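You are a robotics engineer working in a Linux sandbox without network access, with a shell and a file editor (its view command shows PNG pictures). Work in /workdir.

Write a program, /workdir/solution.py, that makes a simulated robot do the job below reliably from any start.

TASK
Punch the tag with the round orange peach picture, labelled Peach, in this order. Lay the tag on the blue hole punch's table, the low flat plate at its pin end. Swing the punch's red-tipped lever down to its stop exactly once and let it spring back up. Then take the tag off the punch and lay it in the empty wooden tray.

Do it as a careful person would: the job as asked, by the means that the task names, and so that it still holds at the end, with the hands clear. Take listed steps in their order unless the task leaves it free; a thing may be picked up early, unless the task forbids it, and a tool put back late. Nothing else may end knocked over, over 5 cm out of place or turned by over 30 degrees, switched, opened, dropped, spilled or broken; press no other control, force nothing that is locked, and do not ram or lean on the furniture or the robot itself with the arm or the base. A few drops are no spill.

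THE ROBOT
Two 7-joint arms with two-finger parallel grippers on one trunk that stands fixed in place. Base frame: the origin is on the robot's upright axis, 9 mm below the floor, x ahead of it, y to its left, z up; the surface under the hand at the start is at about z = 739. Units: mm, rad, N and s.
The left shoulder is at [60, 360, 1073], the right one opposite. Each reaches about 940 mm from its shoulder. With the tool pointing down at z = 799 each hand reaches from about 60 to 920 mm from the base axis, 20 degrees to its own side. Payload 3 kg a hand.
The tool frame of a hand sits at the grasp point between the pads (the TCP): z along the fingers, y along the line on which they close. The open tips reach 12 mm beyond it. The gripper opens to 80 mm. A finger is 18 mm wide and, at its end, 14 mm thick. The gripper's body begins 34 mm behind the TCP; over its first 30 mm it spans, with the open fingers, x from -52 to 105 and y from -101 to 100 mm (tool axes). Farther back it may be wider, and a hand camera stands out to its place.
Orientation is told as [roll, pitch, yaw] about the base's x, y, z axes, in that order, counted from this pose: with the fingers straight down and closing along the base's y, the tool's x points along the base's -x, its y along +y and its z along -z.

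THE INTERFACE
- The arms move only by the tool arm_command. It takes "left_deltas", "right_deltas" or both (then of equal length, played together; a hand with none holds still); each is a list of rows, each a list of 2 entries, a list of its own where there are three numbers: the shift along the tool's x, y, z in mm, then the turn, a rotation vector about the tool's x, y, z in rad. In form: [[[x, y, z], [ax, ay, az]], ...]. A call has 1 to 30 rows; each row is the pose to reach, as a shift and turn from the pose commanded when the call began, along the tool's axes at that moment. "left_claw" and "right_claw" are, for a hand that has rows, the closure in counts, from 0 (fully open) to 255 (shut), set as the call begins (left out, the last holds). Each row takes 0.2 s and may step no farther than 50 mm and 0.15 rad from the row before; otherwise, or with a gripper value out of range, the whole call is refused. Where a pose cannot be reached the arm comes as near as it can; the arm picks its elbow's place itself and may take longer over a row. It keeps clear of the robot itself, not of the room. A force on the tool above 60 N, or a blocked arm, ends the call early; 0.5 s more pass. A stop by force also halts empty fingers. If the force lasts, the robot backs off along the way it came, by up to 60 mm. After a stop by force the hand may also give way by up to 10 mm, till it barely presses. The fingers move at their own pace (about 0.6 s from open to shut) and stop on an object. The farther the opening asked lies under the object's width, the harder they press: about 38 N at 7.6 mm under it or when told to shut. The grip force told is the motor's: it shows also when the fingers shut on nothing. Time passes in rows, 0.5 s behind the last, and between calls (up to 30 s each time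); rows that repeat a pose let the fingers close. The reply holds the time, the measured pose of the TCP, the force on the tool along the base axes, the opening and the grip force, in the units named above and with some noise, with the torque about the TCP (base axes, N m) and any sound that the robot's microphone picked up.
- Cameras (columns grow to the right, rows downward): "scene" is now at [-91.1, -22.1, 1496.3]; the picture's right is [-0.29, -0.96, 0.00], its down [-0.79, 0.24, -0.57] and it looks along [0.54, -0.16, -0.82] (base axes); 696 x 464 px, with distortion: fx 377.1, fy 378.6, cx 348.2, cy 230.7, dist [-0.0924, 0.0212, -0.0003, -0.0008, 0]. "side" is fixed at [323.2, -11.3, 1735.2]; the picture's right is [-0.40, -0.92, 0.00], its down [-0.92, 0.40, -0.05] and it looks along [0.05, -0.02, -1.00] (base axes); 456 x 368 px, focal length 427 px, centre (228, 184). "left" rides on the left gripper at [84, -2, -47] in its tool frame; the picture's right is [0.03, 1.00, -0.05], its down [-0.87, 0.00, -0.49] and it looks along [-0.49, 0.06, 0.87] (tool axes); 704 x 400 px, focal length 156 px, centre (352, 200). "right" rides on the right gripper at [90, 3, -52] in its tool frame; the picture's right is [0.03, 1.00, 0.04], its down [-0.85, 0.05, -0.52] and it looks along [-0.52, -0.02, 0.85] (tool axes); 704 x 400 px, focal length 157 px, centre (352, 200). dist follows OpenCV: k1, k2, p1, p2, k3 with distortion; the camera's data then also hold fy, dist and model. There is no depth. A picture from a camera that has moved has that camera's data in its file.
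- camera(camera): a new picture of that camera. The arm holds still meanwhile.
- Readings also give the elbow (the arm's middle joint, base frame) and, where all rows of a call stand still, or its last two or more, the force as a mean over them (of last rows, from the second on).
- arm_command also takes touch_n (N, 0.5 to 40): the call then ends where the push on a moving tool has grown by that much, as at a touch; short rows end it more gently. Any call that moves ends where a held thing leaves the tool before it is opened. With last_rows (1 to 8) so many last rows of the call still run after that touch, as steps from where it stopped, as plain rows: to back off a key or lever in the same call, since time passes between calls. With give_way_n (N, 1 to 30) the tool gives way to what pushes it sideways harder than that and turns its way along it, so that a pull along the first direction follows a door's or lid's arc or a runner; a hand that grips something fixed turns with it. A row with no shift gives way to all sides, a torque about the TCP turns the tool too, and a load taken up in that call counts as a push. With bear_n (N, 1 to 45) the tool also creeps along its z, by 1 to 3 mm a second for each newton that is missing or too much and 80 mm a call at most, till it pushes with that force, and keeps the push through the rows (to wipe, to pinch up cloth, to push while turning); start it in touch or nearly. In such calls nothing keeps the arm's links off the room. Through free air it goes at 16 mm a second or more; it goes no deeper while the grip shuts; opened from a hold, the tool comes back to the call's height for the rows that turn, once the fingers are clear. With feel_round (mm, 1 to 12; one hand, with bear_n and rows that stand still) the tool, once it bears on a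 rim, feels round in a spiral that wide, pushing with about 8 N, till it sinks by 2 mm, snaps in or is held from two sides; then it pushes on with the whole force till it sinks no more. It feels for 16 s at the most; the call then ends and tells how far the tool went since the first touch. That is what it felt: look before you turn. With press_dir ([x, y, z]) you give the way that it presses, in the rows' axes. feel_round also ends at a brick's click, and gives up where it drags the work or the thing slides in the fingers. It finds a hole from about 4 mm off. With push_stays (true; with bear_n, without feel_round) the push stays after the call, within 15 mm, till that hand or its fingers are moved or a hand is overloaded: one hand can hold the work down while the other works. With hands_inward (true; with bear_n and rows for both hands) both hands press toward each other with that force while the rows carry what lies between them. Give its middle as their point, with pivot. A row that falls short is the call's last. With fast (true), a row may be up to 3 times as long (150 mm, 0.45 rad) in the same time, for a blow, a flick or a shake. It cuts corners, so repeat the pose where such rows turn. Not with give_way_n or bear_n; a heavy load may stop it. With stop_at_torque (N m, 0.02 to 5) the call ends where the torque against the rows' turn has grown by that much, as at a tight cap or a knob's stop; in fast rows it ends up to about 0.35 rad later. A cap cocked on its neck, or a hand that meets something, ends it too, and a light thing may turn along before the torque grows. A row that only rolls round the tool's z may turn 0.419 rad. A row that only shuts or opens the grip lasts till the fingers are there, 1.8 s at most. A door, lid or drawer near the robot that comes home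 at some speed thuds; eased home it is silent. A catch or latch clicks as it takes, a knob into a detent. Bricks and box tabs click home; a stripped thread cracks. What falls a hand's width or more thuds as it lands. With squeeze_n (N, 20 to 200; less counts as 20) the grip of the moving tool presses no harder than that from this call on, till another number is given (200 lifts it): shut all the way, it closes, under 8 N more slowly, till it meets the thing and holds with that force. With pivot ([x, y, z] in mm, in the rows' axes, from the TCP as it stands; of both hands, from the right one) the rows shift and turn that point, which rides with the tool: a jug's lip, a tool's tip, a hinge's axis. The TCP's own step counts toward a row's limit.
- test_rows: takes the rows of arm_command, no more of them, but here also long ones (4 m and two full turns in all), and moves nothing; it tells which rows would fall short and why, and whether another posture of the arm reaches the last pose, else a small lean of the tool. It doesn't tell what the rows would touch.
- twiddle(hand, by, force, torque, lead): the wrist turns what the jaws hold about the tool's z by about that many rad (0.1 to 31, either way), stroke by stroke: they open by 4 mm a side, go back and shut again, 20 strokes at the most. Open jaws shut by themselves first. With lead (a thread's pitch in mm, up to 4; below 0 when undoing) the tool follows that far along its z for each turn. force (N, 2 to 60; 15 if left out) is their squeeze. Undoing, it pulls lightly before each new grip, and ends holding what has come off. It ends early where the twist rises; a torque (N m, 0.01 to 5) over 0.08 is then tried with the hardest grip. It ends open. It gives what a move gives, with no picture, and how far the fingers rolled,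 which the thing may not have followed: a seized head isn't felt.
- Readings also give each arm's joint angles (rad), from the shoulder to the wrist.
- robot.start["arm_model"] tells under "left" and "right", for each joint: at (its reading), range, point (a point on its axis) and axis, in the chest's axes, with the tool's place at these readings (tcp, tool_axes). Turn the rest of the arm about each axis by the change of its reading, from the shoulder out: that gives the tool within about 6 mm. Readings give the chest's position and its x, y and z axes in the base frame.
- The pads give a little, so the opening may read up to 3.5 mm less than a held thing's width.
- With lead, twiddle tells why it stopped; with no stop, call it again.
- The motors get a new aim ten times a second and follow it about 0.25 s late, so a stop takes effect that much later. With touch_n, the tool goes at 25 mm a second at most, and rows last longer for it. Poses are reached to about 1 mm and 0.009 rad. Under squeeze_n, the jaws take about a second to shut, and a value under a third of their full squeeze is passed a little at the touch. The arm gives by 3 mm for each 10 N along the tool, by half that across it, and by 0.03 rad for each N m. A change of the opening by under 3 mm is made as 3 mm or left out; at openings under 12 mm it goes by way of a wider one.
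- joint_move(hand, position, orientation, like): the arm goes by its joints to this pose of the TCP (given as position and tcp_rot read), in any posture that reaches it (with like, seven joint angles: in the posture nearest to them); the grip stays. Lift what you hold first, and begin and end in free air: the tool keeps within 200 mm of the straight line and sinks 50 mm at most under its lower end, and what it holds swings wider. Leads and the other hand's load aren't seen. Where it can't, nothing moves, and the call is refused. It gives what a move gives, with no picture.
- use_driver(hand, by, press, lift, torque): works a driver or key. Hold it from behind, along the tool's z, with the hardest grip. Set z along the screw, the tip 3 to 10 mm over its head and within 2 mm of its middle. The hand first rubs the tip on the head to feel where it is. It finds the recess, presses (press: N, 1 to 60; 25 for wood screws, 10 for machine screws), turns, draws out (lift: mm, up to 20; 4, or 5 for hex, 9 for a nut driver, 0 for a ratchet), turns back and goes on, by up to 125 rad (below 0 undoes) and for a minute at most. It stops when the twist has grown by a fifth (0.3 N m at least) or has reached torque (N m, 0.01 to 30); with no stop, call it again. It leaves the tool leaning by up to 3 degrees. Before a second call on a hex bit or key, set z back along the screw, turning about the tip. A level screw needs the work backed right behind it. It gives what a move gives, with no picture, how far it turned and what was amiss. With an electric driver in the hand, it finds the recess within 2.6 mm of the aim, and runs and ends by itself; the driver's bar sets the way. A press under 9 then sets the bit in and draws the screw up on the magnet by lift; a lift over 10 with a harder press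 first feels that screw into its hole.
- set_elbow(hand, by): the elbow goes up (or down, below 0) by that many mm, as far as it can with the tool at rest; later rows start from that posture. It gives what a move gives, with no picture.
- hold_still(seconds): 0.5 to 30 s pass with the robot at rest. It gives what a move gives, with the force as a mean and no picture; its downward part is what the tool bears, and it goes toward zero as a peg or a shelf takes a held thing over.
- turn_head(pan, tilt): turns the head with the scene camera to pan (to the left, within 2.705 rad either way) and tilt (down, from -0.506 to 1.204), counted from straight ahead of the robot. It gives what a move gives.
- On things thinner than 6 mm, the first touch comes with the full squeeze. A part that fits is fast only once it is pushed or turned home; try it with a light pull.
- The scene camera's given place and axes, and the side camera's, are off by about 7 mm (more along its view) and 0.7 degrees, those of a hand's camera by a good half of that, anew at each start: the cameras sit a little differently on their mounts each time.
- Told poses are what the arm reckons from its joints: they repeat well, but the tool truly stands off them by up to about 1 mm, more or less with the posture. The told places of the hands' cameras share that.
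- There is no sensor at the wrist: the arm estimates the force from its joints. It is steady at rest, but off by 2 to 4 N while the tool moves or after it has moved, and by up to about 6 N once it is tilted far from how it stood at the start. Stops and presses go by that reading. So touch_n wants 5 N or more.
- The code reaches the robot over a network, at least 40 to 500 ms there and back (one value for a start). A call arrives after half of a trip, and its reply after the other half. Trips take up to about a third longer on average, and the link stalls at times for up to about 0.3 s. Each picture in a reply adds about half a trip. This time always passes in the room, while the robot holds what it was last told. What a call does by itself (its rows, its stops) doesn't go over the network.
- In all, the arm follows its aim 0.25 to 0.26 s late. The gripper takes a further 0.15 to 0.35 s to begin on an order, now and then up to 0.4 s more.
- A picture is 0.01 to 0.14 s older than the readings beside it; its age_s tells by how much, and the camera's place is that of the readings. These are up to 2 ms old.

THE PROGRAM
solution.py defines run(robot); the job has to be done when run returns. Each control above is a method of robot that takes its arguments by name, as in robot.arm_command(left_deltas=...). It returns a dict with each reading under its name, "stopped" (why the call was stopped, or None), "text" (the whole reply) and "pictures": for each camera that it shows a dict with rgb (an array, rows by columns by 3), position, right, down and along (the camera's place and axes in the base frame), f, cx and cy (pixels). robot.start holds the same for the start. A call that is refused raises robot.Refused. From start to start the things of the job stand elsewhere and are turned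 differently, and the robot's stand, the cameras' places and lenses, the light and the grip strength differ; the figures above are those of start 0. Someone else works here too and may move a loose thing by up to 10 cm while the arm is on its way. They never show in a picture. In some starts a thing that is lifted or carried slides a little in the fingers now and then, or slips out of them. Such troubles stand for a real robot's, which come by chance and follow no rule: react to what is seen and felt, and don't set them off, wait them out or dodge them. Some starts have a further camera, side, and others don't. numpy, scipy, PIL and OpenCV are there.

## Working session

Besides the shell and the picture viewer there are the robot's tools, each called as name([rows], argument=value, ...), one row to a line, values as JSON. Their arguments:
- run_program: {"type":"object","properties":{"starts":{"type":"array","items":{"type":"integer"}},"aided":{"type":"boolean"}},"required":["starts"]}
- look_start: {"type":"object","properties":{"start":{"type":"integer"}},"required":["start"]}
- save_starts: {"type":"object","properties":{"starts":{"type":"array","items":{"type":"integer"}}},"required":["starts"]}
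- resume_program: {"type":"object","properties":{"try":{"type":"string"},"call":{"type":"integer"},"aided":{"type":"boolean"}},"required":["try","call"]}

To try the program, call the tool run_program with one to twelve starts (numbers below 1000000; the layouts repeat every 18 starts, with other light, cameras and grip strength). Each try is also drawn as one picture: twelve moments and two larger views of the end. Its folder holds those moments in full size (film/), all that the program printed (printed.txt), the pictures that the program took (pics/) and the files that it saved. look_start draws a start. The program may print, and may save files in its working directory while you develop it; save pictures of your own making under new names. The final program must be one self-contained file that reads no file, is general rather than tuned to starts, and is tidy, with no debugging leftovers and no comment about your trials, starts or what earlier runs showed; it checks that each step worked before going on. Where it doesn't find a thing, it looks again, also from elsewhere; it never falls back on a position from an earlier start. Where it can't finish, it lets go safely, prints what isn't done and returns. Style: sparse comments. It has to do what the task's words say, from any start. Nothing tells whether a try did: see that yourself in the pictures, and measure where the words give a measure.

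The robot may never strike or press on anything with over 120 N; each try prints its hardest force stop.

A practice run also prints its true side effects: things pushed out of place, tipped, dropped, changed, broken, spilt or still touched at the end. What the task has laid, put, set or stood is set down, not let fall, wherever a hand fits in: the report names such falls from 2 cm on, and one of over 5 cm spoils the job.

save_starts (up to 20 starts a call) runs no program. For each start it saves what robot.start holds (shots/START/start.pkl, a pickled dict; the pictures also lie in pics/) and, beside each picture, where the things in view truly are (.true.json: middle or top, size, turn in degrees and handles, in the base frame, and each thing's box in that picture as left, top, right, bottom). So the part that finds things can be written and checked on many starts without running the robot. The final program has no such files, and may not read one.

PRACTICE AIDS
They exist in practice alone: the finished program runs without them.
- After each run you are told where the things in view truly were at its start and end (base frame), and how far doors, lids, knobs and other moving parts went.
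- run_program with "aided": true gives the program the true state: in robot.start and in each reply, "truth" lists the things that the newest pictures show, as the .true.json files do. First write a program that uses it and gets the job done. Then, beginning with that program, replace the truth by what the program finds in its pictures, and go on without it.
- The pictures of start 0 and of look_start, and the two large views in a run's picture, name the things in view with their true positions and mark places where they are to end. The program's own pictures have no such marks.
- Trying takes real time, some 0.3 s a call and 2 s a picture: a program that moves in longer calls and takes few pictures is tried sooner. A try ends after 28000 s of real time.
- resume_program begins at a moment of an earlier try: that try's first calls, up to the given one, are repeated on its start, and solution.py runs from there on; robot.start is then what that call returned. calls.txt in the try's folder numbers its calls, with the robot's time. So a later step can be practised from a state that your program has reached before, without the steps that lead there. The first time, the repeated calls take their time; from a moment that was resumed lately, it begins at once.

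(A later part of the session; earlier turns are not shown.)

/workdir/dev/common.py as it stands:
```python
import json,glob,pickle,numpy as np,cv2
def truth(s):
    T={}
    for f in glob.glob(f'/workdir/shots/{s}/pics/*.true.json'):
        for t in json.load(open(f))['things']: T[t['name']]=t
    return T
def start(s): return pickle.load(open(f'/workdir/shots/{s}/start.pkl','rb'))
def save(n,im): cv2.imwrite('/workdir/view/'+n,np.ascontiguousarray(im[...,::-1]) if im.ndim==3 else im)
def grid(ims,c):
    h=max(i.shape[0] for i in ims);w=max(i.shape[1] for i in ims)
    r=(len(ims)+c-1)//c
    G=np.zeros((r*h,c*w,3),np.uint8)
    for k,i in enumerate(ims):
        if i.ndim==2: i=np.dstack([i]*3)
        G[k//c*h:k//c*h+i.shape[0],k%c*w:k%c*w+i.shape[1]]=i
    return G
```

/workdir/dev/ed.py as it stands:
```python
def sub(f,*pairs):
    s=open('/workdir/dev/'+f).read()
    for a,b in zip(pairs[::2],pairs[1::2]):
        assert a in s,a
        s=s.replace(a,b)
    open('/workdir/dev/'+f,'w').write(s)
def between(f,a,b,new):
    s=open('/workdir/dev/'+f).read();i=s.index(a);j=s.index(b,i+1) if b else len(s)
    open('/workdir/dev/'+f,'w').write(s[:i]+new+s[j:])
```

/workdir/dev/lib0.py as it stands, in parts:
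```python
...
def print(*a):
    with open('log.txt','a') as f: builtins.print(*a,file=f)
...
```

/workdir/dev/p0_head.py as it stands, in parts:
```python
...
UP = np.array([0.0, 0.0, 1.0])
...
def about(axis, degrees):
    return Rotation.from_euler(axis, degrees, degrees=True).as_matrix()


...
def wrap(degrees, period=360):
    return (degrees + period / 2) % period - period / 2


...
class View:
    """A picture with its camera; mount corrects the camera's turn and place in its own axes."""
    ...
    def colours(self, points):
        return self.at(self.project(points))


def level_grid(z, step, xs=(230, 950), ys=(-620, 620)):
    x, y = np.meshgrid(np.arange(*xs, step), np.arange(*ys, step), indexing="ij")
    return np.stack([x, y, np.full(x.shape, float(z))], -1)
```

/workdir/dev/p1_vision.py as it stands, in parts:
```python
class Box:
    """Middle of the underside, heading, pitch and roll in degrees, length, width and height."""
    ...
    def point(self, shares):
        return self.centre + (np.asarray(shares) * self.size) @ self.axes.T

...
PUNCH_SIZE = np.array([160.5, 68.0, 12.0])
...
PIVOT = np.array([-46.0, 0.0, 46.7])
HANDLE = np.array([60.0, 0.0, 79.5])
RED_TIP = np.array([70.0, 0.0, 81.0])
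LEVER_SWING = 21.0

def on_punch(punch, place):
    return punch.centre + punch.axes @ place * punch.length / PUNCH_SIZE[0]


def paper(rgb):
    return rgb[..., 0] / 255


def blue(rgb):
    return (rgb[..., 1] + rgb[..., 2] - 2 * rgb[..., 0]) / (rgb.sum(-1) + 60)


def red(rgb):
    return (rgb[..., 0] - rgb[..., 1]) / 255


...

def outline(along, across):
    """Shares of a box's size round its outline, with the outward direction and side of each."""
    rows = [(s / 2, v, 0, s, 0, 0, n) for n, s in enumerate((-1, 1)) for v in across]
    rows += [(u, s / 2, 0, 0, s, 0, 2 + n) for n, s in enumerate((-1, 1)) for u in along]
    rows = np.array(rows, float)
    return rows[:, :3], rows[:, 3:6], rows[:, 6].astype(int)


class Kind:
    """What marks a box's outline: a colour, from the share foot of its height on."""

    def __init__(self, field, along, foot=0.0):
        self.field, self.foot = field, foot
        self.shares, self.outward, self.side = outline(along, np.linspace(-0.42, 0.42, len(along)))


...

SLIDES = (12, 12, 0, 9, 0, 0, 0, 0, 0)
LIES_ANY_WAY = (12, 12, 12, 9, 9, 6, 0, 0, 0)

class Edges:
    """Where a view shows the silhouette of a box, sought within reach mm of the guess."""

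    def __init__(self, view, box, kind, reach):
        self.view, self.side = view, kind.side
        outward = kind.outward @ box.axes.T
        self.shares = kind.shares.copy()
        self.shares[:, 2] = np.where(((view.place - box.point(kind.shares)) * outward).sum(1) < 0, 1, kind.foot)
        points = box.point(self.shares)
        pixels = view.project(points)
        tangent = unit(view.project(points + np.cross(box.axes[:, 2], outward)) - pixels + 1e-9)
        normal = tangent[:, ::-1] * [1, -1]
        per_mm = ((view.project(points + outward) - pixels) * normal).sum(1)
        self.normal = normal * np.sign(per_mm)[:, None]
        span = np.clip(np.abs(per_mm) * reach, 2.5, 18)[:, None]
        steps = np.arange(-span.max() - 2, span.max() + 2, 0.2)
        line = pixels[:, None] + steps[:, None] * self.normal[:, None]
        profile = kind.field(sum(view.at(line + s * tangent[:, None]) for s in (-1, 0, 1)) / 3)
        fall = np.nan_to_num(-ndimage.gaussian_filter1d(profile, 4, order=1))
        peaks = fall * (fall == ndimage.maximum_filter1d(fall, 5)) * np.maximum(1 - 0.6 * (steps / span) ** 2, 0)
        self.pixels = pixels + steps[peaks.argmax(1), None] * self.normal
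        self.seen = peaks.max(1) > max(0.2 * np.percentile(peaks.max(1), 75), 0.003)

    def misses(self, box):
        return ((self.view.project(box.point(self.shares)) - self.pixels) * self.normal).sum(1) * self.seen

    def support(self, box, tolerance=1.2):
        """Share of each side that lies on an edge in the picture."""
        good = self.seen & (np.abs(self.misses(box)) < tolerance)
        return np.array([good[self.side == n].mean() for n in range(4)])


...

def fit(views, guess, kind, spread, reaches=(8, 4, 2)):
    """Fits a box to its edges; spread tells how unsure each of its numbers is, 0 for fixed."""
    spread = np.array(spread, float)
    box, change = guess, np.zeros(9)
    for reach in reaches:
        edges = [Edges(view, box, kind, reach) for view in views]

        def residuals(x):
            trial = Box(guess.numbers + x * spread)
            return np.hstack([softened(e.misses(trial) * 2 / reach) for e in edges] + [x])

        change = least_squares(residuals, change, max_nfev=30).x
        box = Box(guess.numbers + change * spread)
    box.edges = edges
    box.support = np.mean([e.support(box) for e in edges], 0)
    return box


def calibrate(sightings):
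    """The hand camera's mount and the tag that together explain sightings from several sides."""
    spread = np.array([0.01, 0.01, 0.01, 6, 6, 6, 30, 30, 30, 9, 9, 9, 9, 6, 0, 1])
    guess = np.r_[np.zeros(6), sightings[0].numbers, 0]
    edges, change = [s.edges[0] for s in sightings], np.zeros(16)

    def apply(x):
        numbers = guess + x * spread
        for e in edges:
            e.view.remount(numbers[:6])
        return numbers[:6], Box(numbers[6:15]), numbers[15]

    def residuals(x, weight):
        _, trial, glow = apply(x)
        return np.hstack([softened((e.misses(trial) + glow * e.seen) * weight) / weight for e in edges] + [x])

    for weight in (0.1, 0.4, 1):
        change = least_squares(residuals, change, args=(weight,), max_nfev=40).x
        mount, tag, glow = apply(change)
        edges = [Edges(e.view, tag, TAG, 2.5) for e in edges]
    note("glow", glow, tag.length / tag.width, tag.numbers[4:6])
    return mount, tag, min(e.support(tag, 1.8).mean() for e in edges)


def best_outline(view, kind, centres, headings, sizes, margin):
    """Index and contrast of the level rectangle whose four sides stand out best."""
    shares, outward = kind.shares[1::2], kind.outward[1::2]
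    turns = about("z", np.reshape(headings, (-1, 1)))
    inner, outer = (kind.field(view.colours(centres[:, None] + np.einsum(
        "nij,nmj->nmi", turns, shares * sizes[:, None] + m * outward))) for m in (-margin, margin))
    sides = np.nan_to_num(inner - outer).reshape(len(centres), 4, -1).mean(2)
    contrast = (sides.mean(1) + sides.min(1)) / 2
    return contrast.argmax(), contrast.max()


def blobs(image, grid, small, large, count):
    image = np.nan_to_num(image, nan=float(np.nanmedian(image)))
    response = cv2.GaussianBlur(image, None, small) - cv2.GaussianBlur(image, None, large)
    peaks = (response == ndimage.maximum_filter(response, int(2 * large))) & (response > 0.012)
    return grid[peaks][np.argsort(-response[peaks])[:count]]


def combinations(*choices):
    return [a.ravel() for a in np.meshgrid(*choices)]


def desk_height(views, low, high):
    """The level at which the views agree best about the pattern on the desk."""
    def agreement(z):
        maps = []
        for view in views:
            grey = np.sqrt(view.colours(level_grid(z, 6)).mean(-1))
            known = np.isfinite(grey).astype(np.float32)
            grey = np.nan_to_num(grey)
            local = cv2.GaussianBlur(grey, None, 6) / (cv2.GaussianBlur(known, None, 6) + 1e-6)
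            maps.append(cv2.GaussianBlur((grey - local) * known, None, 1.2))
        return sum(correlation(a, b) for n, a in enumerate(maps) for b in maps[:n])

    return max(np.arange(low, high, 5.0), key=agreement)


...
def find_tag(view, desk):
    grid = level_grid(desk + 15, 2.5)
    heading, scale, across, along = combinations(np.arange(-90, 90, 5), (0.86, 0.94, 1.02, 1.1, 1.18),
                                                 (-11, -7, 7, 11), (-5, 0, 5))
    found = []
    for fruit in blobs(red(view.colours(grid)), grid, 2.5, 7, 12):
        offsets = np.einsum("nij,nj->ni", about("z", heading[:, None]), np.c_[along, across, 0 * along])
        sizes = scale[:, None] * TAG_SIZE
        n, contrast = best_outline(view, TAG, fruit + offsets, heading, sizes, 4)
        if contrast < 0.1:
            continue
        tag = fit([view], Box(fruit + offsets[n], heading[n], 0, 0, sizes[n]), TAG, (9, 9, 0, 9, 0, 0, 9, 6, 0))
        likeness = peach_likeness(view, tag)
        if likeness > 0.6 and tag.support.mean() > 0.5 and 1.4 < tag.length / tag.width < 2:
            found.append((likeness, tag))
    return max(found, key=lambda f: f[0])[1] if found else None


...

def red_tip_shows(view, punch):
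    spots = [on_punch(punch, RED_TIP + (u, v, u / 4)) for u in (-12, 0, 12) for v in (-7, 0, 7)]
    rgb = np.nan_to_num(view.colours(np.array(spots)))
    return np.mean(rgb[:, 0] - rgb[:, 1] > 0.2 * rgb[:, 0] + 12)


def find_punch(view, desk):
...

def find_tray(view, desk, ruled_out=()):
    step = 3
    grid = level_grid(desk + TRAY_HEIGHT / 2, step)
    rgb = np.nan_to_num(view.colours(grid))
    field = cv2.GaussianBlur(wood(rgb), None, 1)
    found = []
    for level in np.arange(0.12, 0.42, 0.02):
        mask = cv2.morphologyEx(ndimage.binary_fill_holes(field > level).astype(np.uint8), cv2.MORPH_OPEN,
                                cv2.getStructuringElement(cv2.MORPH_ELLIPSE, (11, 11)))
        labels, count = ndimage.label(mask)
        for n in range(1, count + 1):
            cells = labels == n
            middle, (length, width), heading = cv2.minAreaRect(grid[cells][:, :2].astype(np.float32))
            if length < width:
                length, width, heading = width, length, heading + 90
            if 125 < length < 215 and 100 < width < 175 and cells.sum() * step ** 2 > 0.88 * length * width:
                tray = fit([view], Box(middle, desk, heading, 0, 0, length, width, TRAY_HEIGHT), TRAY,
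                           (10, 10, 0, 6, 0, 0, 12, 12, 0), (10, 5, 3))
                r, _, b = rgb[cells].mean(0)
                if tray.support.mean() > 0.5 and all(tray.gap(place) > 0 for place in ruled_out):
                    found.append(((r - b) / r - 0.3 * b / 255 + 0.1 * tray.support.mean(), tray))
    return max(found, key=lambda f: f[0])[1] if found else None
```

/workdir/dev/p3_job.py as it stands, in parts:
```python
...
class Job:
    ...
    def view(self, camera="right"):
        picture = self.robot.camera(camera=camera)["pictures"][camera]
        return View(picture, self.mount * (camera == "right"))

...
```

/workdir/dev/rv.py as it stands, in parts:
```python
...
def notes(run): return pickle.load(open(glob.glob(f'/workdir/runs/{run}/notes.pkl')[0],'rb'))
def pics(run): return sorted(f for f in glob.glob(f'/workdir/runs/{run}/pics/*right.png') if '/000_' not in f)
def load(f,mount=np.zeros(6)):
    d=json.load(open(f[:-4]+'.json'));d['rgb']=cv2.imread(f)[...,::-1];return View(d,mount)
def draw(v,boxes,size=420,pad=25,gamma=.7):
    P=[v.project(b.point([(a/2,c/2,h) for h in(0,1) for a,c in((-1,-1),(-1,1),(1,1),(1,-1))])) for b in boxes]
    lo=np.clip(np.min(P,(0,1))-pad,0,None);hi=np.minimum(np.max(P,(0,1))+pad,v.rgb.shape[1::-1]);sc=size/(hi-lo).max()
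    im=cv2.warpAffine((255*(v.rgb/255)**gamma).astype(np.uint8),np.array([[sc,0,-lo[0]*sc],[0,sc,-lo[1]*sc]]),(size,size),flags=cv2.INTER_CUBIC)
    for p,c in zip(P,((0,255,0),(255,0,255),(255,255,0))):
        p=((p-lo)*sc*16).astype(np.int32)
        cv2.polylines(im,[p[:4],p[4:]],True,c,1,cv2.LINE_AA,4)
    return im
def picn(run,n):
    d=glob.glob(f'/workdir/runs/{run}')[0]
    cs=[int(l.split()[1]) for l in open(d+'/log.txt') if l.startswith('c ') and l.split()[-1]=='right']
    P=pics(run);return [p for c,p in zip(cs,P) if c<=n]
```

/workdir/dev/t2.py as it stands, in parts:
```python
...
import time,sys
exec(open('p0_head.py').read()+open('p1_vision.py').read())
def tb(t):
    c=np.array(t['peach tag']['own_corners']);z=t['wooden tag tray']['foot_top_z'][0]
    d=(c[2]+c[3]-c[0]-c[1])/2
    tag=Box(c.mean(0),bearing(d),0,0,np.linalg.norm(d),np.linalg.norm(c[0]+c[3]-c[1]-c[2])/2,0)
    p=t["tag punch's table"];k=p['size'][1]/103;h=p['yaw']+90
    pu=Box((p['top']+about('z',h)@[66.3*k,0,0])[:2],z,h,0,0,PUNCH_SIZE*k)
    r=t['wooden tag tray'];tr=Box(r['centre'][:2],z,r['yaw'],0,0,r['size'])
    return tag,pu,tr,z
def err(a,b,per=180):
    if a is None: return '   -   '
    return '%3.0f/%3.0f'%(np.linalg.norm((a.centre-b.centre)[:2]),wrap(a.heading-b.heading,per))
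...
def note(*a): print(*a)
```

View /workdir/view/a.png

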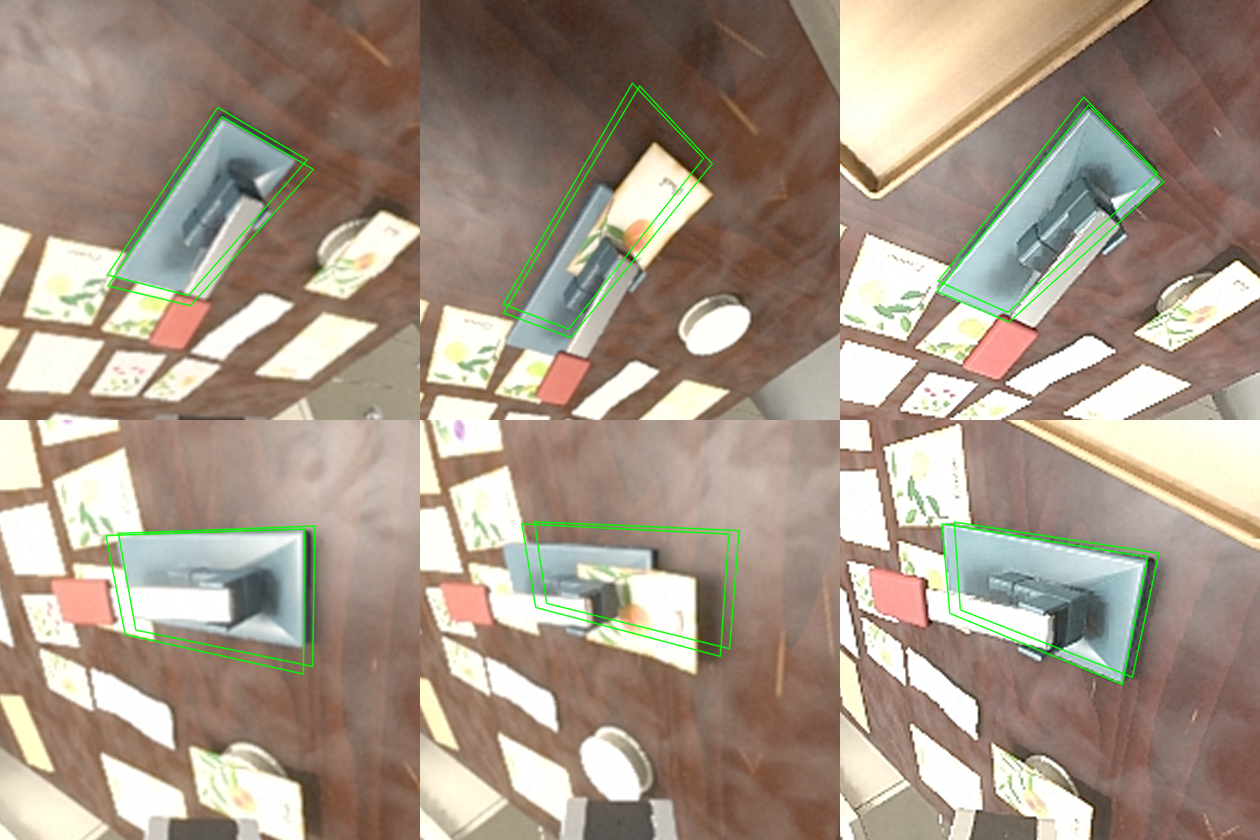

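```bash
cd /workdir/dev && cat > t5.py <<'E'
from rv import *
def redness(rgb): return (rgb[...,0]-rgb[...,1])/255
K=Kind(redness,np.linspace(-.35,.35,8))
ims=[]
for r in('017_start1','018_start16','018_start2','018_start13','018_start5','018_start11'):
    s=int(r.split('start')[1]);tag,pu,tr,z=tb(truth(s));n=notes(r)[0][2];k=tag.length/102
    V=[load(f,n['mount']) for f in picn(r,39)]
    pu=Box(pu.numbers[:6],PUNCH_SIZE*k)
    g=Box(on_punch(pu,RED_TIP-[0,0,5]),pu.heading,-15,0,0,45*k,24*k,6*k)
    b=fit(V,g,K,(9,9,9,5,9,0,9,9,5),(10,6,3,2,2))
    print(r,((b.centre-pu.centre)@pu.axes)/k,round(b.heading-pu.heading,1),b.numbers[4].round(1),b.size/k,b.support)
    if len(ims)<6: ims+=[draw(v,[b],pad=20,size=300) for v in V[4:7]]
cv2.imwrite('../view/a.png',np.vstack([np.hstack(ims[:3]),np.hstack(ims[3:])])[...,::-1])
E
python3 t5.py
```

```text
Traceback (most recent call last):
  File "/workdir/dev/t5.py", line 10, in <module>
    b=fit(V,g,K,(9,9,9,5,9,0,9,9,5),(10,6,3,2,2))
  File "<string>", line 218, in fit
  File "<string>", line 184, in __init__
  File "<string>", line 93, in point
ValueError: operands could not be broadcast together with shapes (32,3) (4,) 
```

View /workdir/view/a.png

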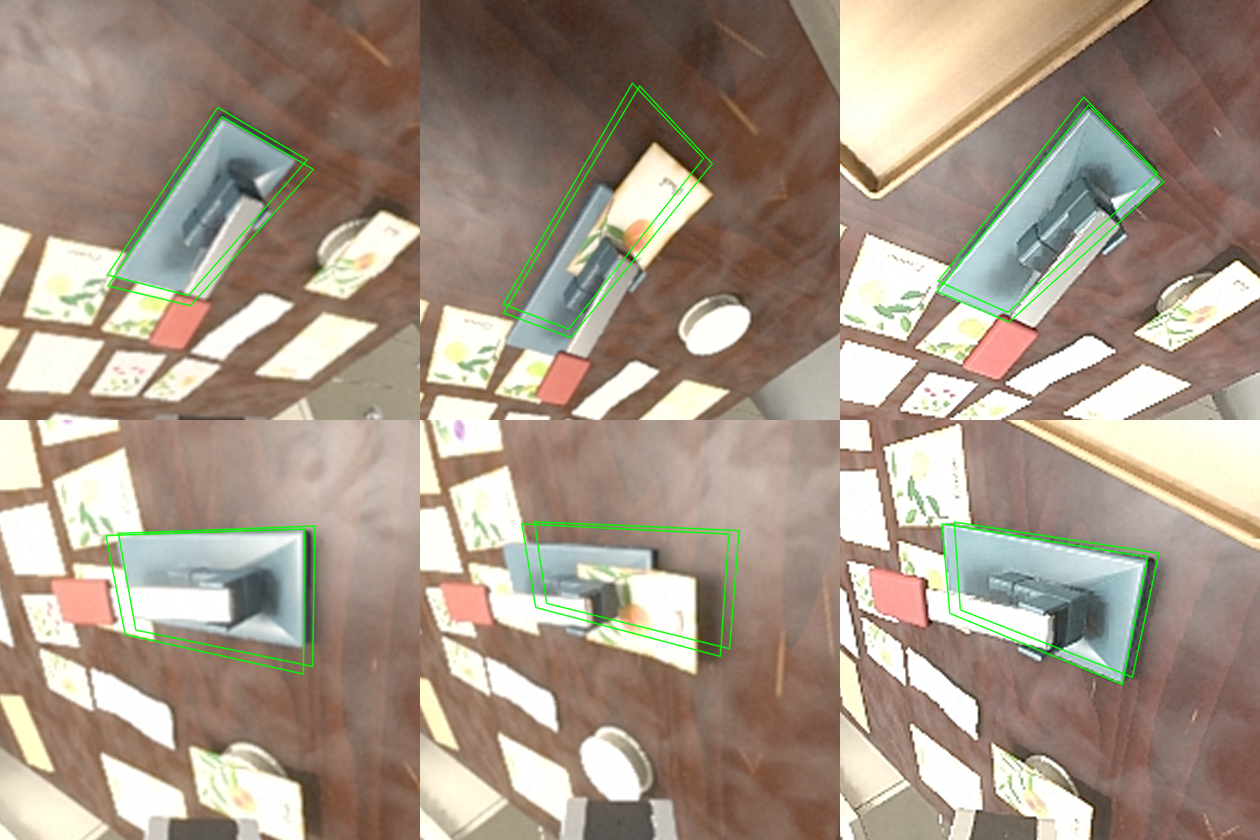

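```bash
cd /workdir/dev && sed -i 's/-15,0,0,45/-15,0,45/' t5.py && python3 t5.py
```

```text
017_start1 [69.27  0.31 75.73] -0.5 -16.1 [63.01 30.26  3.62] [0.01 0.1  0.31 0.42]
018_start16 [61.67 -1.11 74.21] -0.8 -22.5 [59.3  30.46  4.89] [0.33 0.12 0.39 0.43]
018_start2 [68.97 -0.88 75.5 ] 0.0 -13.4 [62.38 30.21  3.62] [0.03 0.18 0.22 0.4 ]
018_start13 [73.38  1.99 71.55] 1.2 -13.8 [59.17 28.08  5.4 ] [0.01 0.03 0.24 0.25]
018_start5 [66.73  3.15 74.73] -0.2 -15.1 [75.35 32.    1.08] [0.29 0.08 0.29 0.31]
018_start11 [71.67 -0.17 76.44] -0.8 -22.0 [52.75 30.15  3.28] [0.03 0.08 0.25 0.24]
```

```bash
cd /workdir/dev && sed -i 's/RED_TIP-\[0,0,5\]/np.array([84,0,78.])/; s/45\*k,24\*k,6\*k/42*k,30*k,8*k/' t5.py && python3 t5.py
```

```text
017_start1 [79.98 -2.58 77.21] -0.7 -17.1 [37.61 23.54 11.  ] [0.03 0.15 0.11 0.17]
018_start16 [82.17 -1.94 75.26] -2.1 -13.4 [59.77 29.51  7.85] [0.03 0.04 0.28 0.24]
018_start2 [93.62  1.42 78.29] 4.1 -12.9 [46.07 25.14  8.89] [0.   0.14 0.11 0.19]
018_start13 [84.18  1.05 77.85] -2.1 -21.2 [43.21 27.69  3.22] [0.01 0.03 0.07 0.08]
018_start5 [79.85  2.73 77.81] -1.7 -12.4 [54.09 31.96 -0.15] [0.01 0.07 0.21 0.19]
018_start11 [84.58 -2.64 77.75] -5.8 -19.1 [48.99 27.21  4.88] [0.01 0.07 0.12 0.1 ]
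```

View /workdir/view/a.png

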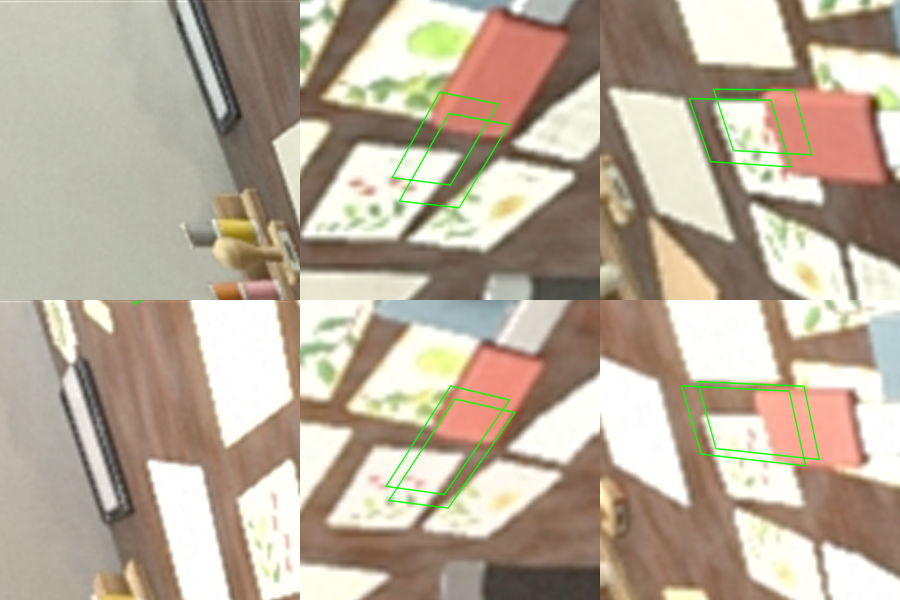

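```bash
cd /workdir/dev && sed -i 's/\[84,0,78.\]/[55,0,72.]/; s/42\*k,30\*k,8\*k/46*k,28*k,6*k/' t5.py && python3 t5.py
```

```text
017_start1 [49.46  0.38 70.26] 0.1 -14.1 [43.69 30.17  3.89] [0.49 0.62 0.57 0.65]
018_start16 [49.   -0.9  74.15] -0.2 -16.7 [46.55 31.07 -1.24] [0.67 0.58 0.58 0.56]
018_start2 [49.59 -1.16 72.92] 0.5 -9.7 [48.45 30.72  1.43] [0.6  0.33 0.49 0.57]
018_start13 [48.41  3.08 69.73] -1.6 -9.2 [50.06 30.9   1.26] [0.39 0.32 0.33 0.36]
018_start5 [52.31  3.11 74.41] -0.2 -10.4 [57.45 32.26 -3.62] [0.44 0.15 0.38 0.36]
018_start11 [47.75  0.17 71.61] -0.4 -13.4 [46.49 30.27  1.08] [0.56 0.53 0.42 0.49]
```

```bash
cd /workdir/dev && sed -i 's/\[55,0,72.\]/[48,0,70.]/; s/46\*k,28\*k,6\*k/42*k,29*k,5*k/; s/picn(r,39)/picn(r,73)/; s/^    b=fit(V/    V=[v for v in V if np.isfinite(v.colours(g.point(np.array(CORNERS)*1.4))).all() and red(v.colours(g.centre))>.15]\n    b=fit(V/; s/V\[4:7\]/V[-5::2]/; s/print(r,/print(r,len(V),/' t5.py && python3 t5.py
```

```text
017_start1 8 [47.32  0.46 72.45] -0.1 -13.2 [47.25 30.41  1.18] [0.97 0.98 0.97 0.88]
018_start16 9 [49.26 -1.   73.04] -0.4 -14.7 [46.44 30.79  0.69] [0.89 0.82 0.83 0.89]
018_start2 3 [48.95 -0.63 73.12] -0.1 -12.5 [48.31 32.    0.55] [1. 1. 1. 1.]
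018_start13 5 [49.93  1.41 69.14] 0.3 -15.6 [46.77 32.17  0.48] [0.8  0.82 0.97 0.95]
018_start5 7 [47.11  2.4  71.36] 1.5 -13.3 [47.07 30.68  1.73] [0.7  0.64 0.91 0.84]
018_start11 8 [47.56  0.02 71.69] -0.1 -13.1 [46.71 30.07  1.2 ] [0.91 0.97 0.7  0.84]
```

View /workdir/view/a.png

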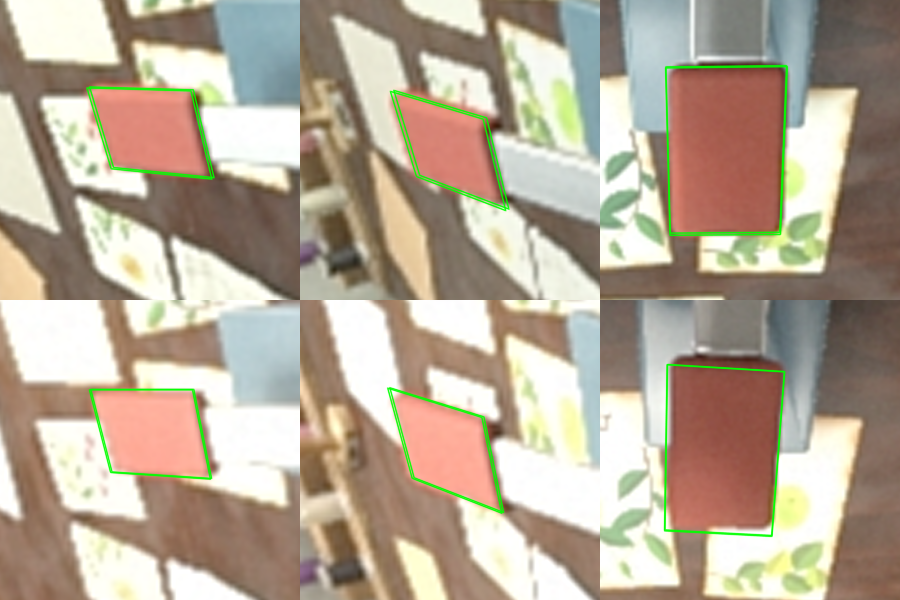

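```bash
cd /workdir/dev && python3 - <<'E'
from ed import *
f='p1_vision.py'
sub(f,'''HANDLE = np.array([60.0, 0.0, 79.5])
RED_TIP = np.array([70.0, 0.0, 81.0])
''','''PRESS_POINT = np.array([54.0, 0.0, 78.0])
RED_TIP = Box(48, 0, 73, 0, -13.7, 0, 47, 30.6, 0)
''',
'''(rgb.sum(-1) + 60)

''','''(rgb.sum(-1) + 60) - BK * (rgb[..., 0] / 255) ** 4

''','def paper','BK=0.2\ndef paper')
between(f,'class Kind:','SLIDES =','''class Outline:
    """Places round a box, as shares of its size, where a colour field falls off toward the outside."""

    def __init__(self, field, along, foot=0.0, part=lambda shares: shares):
        rows = [(s / 2, v, 0, s, 0, 0) for s in (-1, 1) for v in np.linspace(-0.42, 0.42, len(along))]
        rows = np.array(rows + [(u, s / 2, 0, 0, s, 0) for s in (-1, 1) for u in along])
        self.field, self.outward = field, rows[:, 3:]
        self.low, self.high = part(rows[:, :3] + foot * UP), part(rows[:, :3] + UP)


# The middle of the tag's long sides is left out: its support shows there.
PAPER = Outline(paper, np.r_[np.linspace(-0.47, -0.27, 8), np.linspace(0.27, 0.47, 8)])
PLATE = Outline(blue, np.linspace(-0.46, 0.46, 24), foot=0.5)
HANDLE = Outline(red, np.linspace(-0.4, 0.4, 10), part=lambda shares: RED_TIP.point(shares) / PUNCH_SIZE)
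RIM = Outline(wood, np.linspace(-0.42, 0.42, 20))
TAG, PUNCH, TRAY = [PAPER], [PLATE, HANDLE], [RIM]

''')
between(f,'def outline(','class Outline','')
sub(f,'''    def __init__(self, view, box, kind, reach):
        self.view, self.side = view, kind.side
        outward = kind.outward @ box.axes.T
        self.shares = kind.shares.copy()
        self.shares[:, 2] = np.where(((view.place - box.point(kind.shares)) * outward).sum(1) < 0, 1, kind.foot)
''','''    def __init__(self, view, box, outline, reach):
        self.view = view
        outward = outline.outward @ box.axes.T
        facing = ((view.place - box.point(outline.low)) * outward).sum(1, keepdims=True) > 0
        self.shares = np.where(facing, outline.low, outline.high)
''','profile = kind.field','profile = outline.field',
'''        good = self.seen & (np.abs(self.misses(box)) < tolerance)
        return np.array([good[self.side == n].mean() for n in range(4)])''',
'''        return (self.seen & (np.abs(self.misses(box)) < tolerance)).reshape(4, -1).mean(1)''',
'def fit(views, guess, kind,','def fit(views, guess, outlines,',
'[Edges(view, box, kind, reach) for view in views]','[Edges(view, box, outline, reach) for view in views for outline in outlines]',
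'Edges(e.view, tag, TAG, 2.5)','Edges(e.view, tag, PAPER, 2.5)',
'def best_outline(view, kind,','def best_outline(view, outline,',
'shares, outward = kind.shares[1::2], kind.outward[1::2]','shares, outward = outline.low[1::2], outline.outward[1::2]',
'(kind.field(view','(outline.field(view','best_outline(view, TAG','best_outline(view, PAPER',
'        mount, tag, glow = apply(change)','        mount, tag, _ = apply(change)','    note("glow", glow, tag.length / tag.width, tag.numbers[4:6])\n','')
between(f,'def red_tip_shows','def find_tray','''def find_punch(view, desk, scales=(0.95, 1.0, 1.05, 1.1)):
    grid = level_grid(desk + RED_TIP.centre[2] * np.mean(scales), 3)
    heading, scale = combinations(np.arange(-180, 180, 4), scales)
    offsets, sizes = about("z", heading[:, None]) @ RED_TIP.centre * scale[:, None], scale[:, None] * PUNCH_SIZE
    found = []
    for tip in blobs(red(view.colours(grid)), grid, 4, 10, 8):
        n, contrast = best_outline(view, PLATE, tip - offsets, heading, sizes, 8)
        if contrast > 0.03:
            punch = fit([view], Box(tip - offsets[n], heading[n], 0, 0, sizes[n]), PUNCH, SLIDES, (10, 5, 3))
            if min(e.support(punch).mean() for e in punch.edges) > 0.3:
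                found.append((contrast + punch.support.mean(), punch))
    return best_of(found)


''')
sub(f,'    return max(found, key=lambda f: f[0])[1] if found else None','    return best_of(found)',
'def desk_height','''def best_of(scored):
    return max(scored, key=lambda pair: pair[0])[1] if scored else None


def desk_height''')
E
cat > t6.py <<'E'
from rv import *
import t2
R=('017_start1','018_start16','018_start2','018_start13','018_start5','018_start11','016_start3')
for BK,foot in((0,.5),(.2,.5),(.2,0),(.2,.8)):
  t2.BK=BK;t2.PUNCH[0]=t2.PLATE=Outline(blue, np.linspace(-0.46, 0.46, 24), foot=foot);print(BK,foot)
  for r in R:
    s=int(r.split('start')[1]);tag,pu,tr,z=tb(truth(s));n=notes(r)[0][2];k=n['tag'][6]/102
    V=[load(f,n['mount']) for f in picn(r,73)]
    o=[]
    for W in (V[5:7],V[-3:-1]):
        g=find_punch(W[0],z+8,(k,))
        if not g: o+=['none'];continue
        b=fit(W,g,t2.PUNCH,(12,12,15,9,0,0,0,0,0),(12,6,3,2));e=b.numbers[:4]-pu.numbers[:4];e[3]=wrap(e[3])
        o+=[e.round(1),np.array([x.support(b).mean() for x in b.edges])]
    print(s,*o)
E
python3 t6.py
```

```text
0 0.5
1 [ 0.4 -0.1 -0.3 -0.1] [0.62 0.97 0.69 0.97] none
16 [ 0.6 -1.  -0.   0.1] [0.81 1.   0.82 1.  ] [ 0.2 -0.6  0.3 -0.1] [0.46 0.68 0.47 1.  ]
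2 [ 0.5 -0.7 -0.9  0.1] [0.74 1.   0.74 1.  ] none
13 [-1.6 -2.6  0.9  0.4] [0.61 0.8  0.58 0.95] none
5 [-1.7 -0.7  0.4  1.5] [0.59 0.88 0.6  1.  ] none
11 [ 0.2 -1.1 -0.5 -0. ] [0.71 1.   0.65 0.9 ] none
3 [ 0.4 -1.1  0.3  0.5] [0.6  0.95 0.76 1.  ] none
0.2 0.5
1 [ 0.4 -0.1 -0.5 -0.1] [0.81 0.97 0.79 0.97] none
16 [ 0.6 -1.2  0.   0.1] [0.83 1.   0.9  1.  ] [ 0.1 -0.7  0.4 -0.1] [0.52 0.68 0.52 1.  ]
2 [ 0.5 -0.8 -0.8  0.1] [0.78 1.   0.74 1.  ] none
13 [-1.6 -2.6  0.8  0.5] [0.8  0.8  0.71 0.95] none
5 [-1.7 -0.7  0.3  1.5] [0.77 0.88 0.73 1.  ] none
11 [ 0.3 -1.1 -0.6  0. ] [0.82 1.   0.77 0.9 ] none
3 [ 0.4 -1.1  0.3  0.6] [0.76 0.95 0.85 1.  ] none
0.2 0
1 [ 1.2  1.3 -1.1 -0.2] [0.76 0.97 0.56 0.97] none
16 [ 2.7  0.2 -1.1  0. ] [0.83 1.   0.89 0.95] [-0.  -0.4  0.6 -0.5] [0.59 0.68 0.51 1.  ]
2 none none
13 [-1.7 -0.7  0.8  0. ] [0.8  0.75 0.55 0.88] none
5 [-0.4  0.6 -0.3  0.8] [0.61 0.85 0.47 1.  ] none
11 [ 0.7  0.4 -0.9 -0.2] [0.77 0.93 0.53 0.9 ] none
3 [ 0.3 -0.3  0.2  0.3] [0.73 0.85 0.65 0.97] none
0.2 0.8
1 [-0.5 -0.8 -0.   0.1] [0.61 1.   0.77 0.97] none
16 [-1.  -1.9  1.1  0.1] [0.62 1.   0.89 1.  ] [ 0.1 -0.8  0.4  0. ] [0.52 0.68 0.54 1.  ]
2 [-0.3 -1.8 -0.4  0.3] [0.8  1.   0.79 1.  ] none
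13 [-1.8 -3.5  0.6  1.2] [0.74 0.72 0.62 0.95] none
5 [-3.1 -1.   0.7  1.5] [0.57 0.93 0.69 0.97] none
11 [-0.4 -1.7 -0.6  0.4] [0.7  0.93 0.68 0.88] none
3 [-0.1 -1.4  0.2  0.5] [0.6  1.   0.84 0.97] none
```

```bash
cd /workdir/dev && cat > t6.py <<'E'
from rv import *
R=('017_start1','018_start16','018_start2','018_start13','018_start5','018_start11','016_start3')
bad=[]
for r in R:
    s=int(r.split('start')[1]);tag,pu,tr,z=tb(truth(s));n=notes(r)[0][2];k=n['tag'][6]/102
    o=[]
    for f in pics(r):
        v=load(f,n['mount'])
        vis=np.isfinite(v.colours(np.r_[pu.point(PLATE.low),pu.point(HANDLE.low)])).all()
        g=find_punch(v,z+6,(k,))
        if vis or g: o.append(('' if vis else '?')+err(g,pu,360).replace(' ',''))
        if vis and not g: bad.append(draw(v,[pu],size=250,pad=50))
    print(s,*o)
for s in range(58):
    t=truth(s%18);d=start(s);tag,pu,tr,z=tb(t)
    print(s,*[err(find_punch(View(d['pictures'][k]),z+(s%3-1)*12),pu,360).replace(' ','') for k in('scene',)],end=' | ')
bad=bad[:15];bad+=[bad[0]*0]*(-len(bad)%5)
cv2.imwrite('../view/a.png',np.vstack([np.hstack(bad[i:i+5]) for i in range(0,len(bad),5)])[...,::-1])
E
python3 t6.py
```

```text
1 5/1 5/-0 3/-0 7/2 7/-1 - - - - - 13/-33 - - 6/-0 12/-0 - 15/-0
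16 3/0 6/-0 4/-0 5/2 6/-0 ?3/-1 - 3/-1 20/14 48/-88 - 15/0 17/3 ?1/-0 - - 18/-20 14/1 -
2 7/2 4/-0 3/-0
13 9/1 6/0 6/-0 ?12/2 22/-2 - 4/0 - - - - - ?21/2 586/179
5 5/2 6/1 5/1 ?9/3 - - 6/1 - - - - 13/3 - 20/3 -
11 4/1 8/-0 4/-1 8/2 10/-1 - 4/-1 - - - - - 15/4 -
3 2/1 7/0 3/0 - - - - - ?4/0 ?5/1 - 29/-94 30/-94 - - - 26/1 - 24/-20 - - 10/0 20/-1 8/1 32/-94 - - -
0 20/0 | 1 16/0 | 2 17/1 | 3 19/0 | 4 17/1 | 5 28/0 | 6 5/0 | 7 12/1 | 8 5/1 | 9 31/-1 | 10 4/1 | 11 11/-1 | 12 15/-0 | 13 14/0 | 14 12/1 | 15 12/1 | 16 33/-1 | 17 13/0 | 18 15/1 | 19 22/-0 | 20 24/1 | 21 23/-0 | 22 11/0 | 23 27/0 | 24 20/-0 | 25 20/1 | 26 18/1 | 27 38/-2 | 28 25/1 | 29 16/-0 | 30 5/-0 | 31 4/0 | 32 22/0 | 33 15/-2 | 34 13/-1 | 35 10/0 | 36 11/-0 | 37 20/1 | 38 15/-0 | 39 9/0 | 40 18/1 | 41 26/-0 | 42 18/0 | 43 17/0 | 44 21/-0 | 45 12/0 | 46 6/0 | 47 34/-0 | 48 36/-1 | 49 6/-0 | 50 22/1 | 51 39/2 | 52 18/-1 | 53 2/-1 | 54 18/-0 | 55 14/1 | 56 9/-1 | 57 18/1 | 
```

View /workdir/view/a.png

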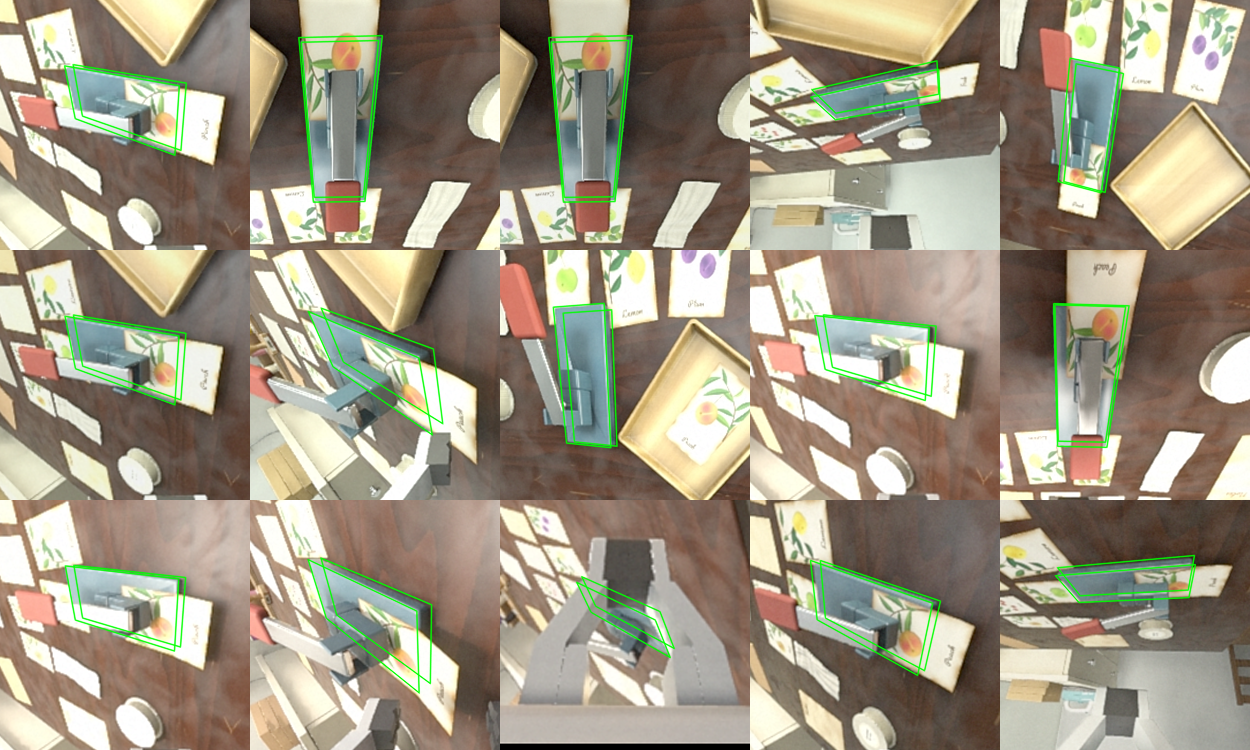

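```bash
cd /workdir/dev && python3 - <<'E'
from ed import *
f='p1_vision.py'
sub(f,'def best_outline(','def side_contrasts(','"""Index and contrast of the level rectangle whose four sides stand out best."""','"""How much each side of these level rectangles stands out."""',
'''    sides = np.nan_to_num(inner - outer).reshape(len(centres), 4, -1).mean(2)
    contrast = (sides.mean(1) + sides.min(1)) / 2
    return contrast.argmax(), contrast.max()
''','''    return np.nan_to_num(inner - outer).reshape(len(centres), 4, -1).mean(2)
''','''        n, contrast = best_outline(view, PAPER, fruit + offsets, heading, sizes, 4)
        if contrast < 0.1:
''','''        sides = side_contrasts(view, PAPER, fruit + offsets, heading, sizes, 4)
        contrast = sides.mean(1) + sides.min(1)
        n = contrast.argmax()
        if contrast[n] < 0.2:
''')
between(f,'        n, contrast = best_outline(view, PLATE','    return best_of(found)\n\n\ndef find_tray','''        contrast = side_contrasts(view, PLATE, tip - offsets, heading, sizes, 8)[:, 1:].mean(1)
        n = contrast.argmax()
        if contrast[n] > 0.06:
            punch = fit([view], Box(tip - offsets[n], heading[n], 0, 0, sizes[n]), PUNCH, STANDS, (10, 5, 3))
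            if min(e.support(punch).mean() for e in punch.edges) > 0.3:
                found.append((contrast[n] + punch.support.mean(), punch))
''')
sub(f,'LIES_ANY_WAY = ','STANDS = (12, 12, 12, 9, 0, 0, 0, 0, 0)\nLIES_ANY_WAY = ')
E
python3 t6.py
```

```text
1 1/0 ?2/0 1/0 1/0 1/0 1/-0 - 2/0 2/0 8/0 3/0 3/1 - - ?5/-2 2/0 3/1 1/1 3/1
16 2/0 ?1/0 ?9/-0 2/0 1/0 2/-0 1/0 ?1/0 67/-88 1/-0 16/14 67/-87 1/0 5/1 12/2 - - - 8/1 -
2 5/0 1/0 2/0 ?3/0
13 4/1 4/1 3/0 ?5/0 20/-2 - 2/0 11/1 ?26/2 - - - - ?15/0 -
5 2/1 2/2 1/1 ?2/1 8/1 - 3/1 5/3 - - - 10/3 - 12/3 -
11 1/-0 ?2/0 2/0 1/-0 1/-0 4/0 - 1/-0 9/1 20/3 - - - 18/3 -
3 3/0 2/1 - 4/0 14/1 - 62/-86 - ?2/1 ?2/1 9/1 26/1 - - - - 9/1 24/1 - - 10/3 4/1 4/1 3/2 - 24/2 - 11/3
0 54/0 | 1 37/1 | 2 50/-0 | 3 14/0 | 4 14/3 | 5 23/1 | 6 20/0 | 7 28/-0 | 8 9/-0 | 9 14/0 | 10 23/1 | 11 14/-0 | 12 10/-1 | 13 15/-0 | 14 20/1 | 15 25/-0 | 16 33/-1 | 17 23/-0 | 18 36/1 | 19 42/0 | 20 44/0 | 21 15/-0 | 22 43/0 | 23 25/1 | 24 9/-0 | 25 12/2 | 26 14/-0 | 27 3/-1 | 28 40/2 | 29 27/0 | 30 4/1 | 31 31/0 | 32 30/1 | 33 16/-2 | 34 16/-0 | 35 15/2 | 36 1/-0 | 37 15/2 | 38 48/-2 | 39 30/-0 | 40 24/1 | 41 20/0 | 42 18/1 | 43 34/0 | 44 25/1 | 45 37/-1 | 46 33/0 | 47 32/-0 | 48 43/-2 | 49 20/-1 | 50 28/0 | 51 11/1 | 52 30/-0 | 53 13/-1 | 54 45/0 | 55 15/1 | 56 33/0 | 57 14/0 | 
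```

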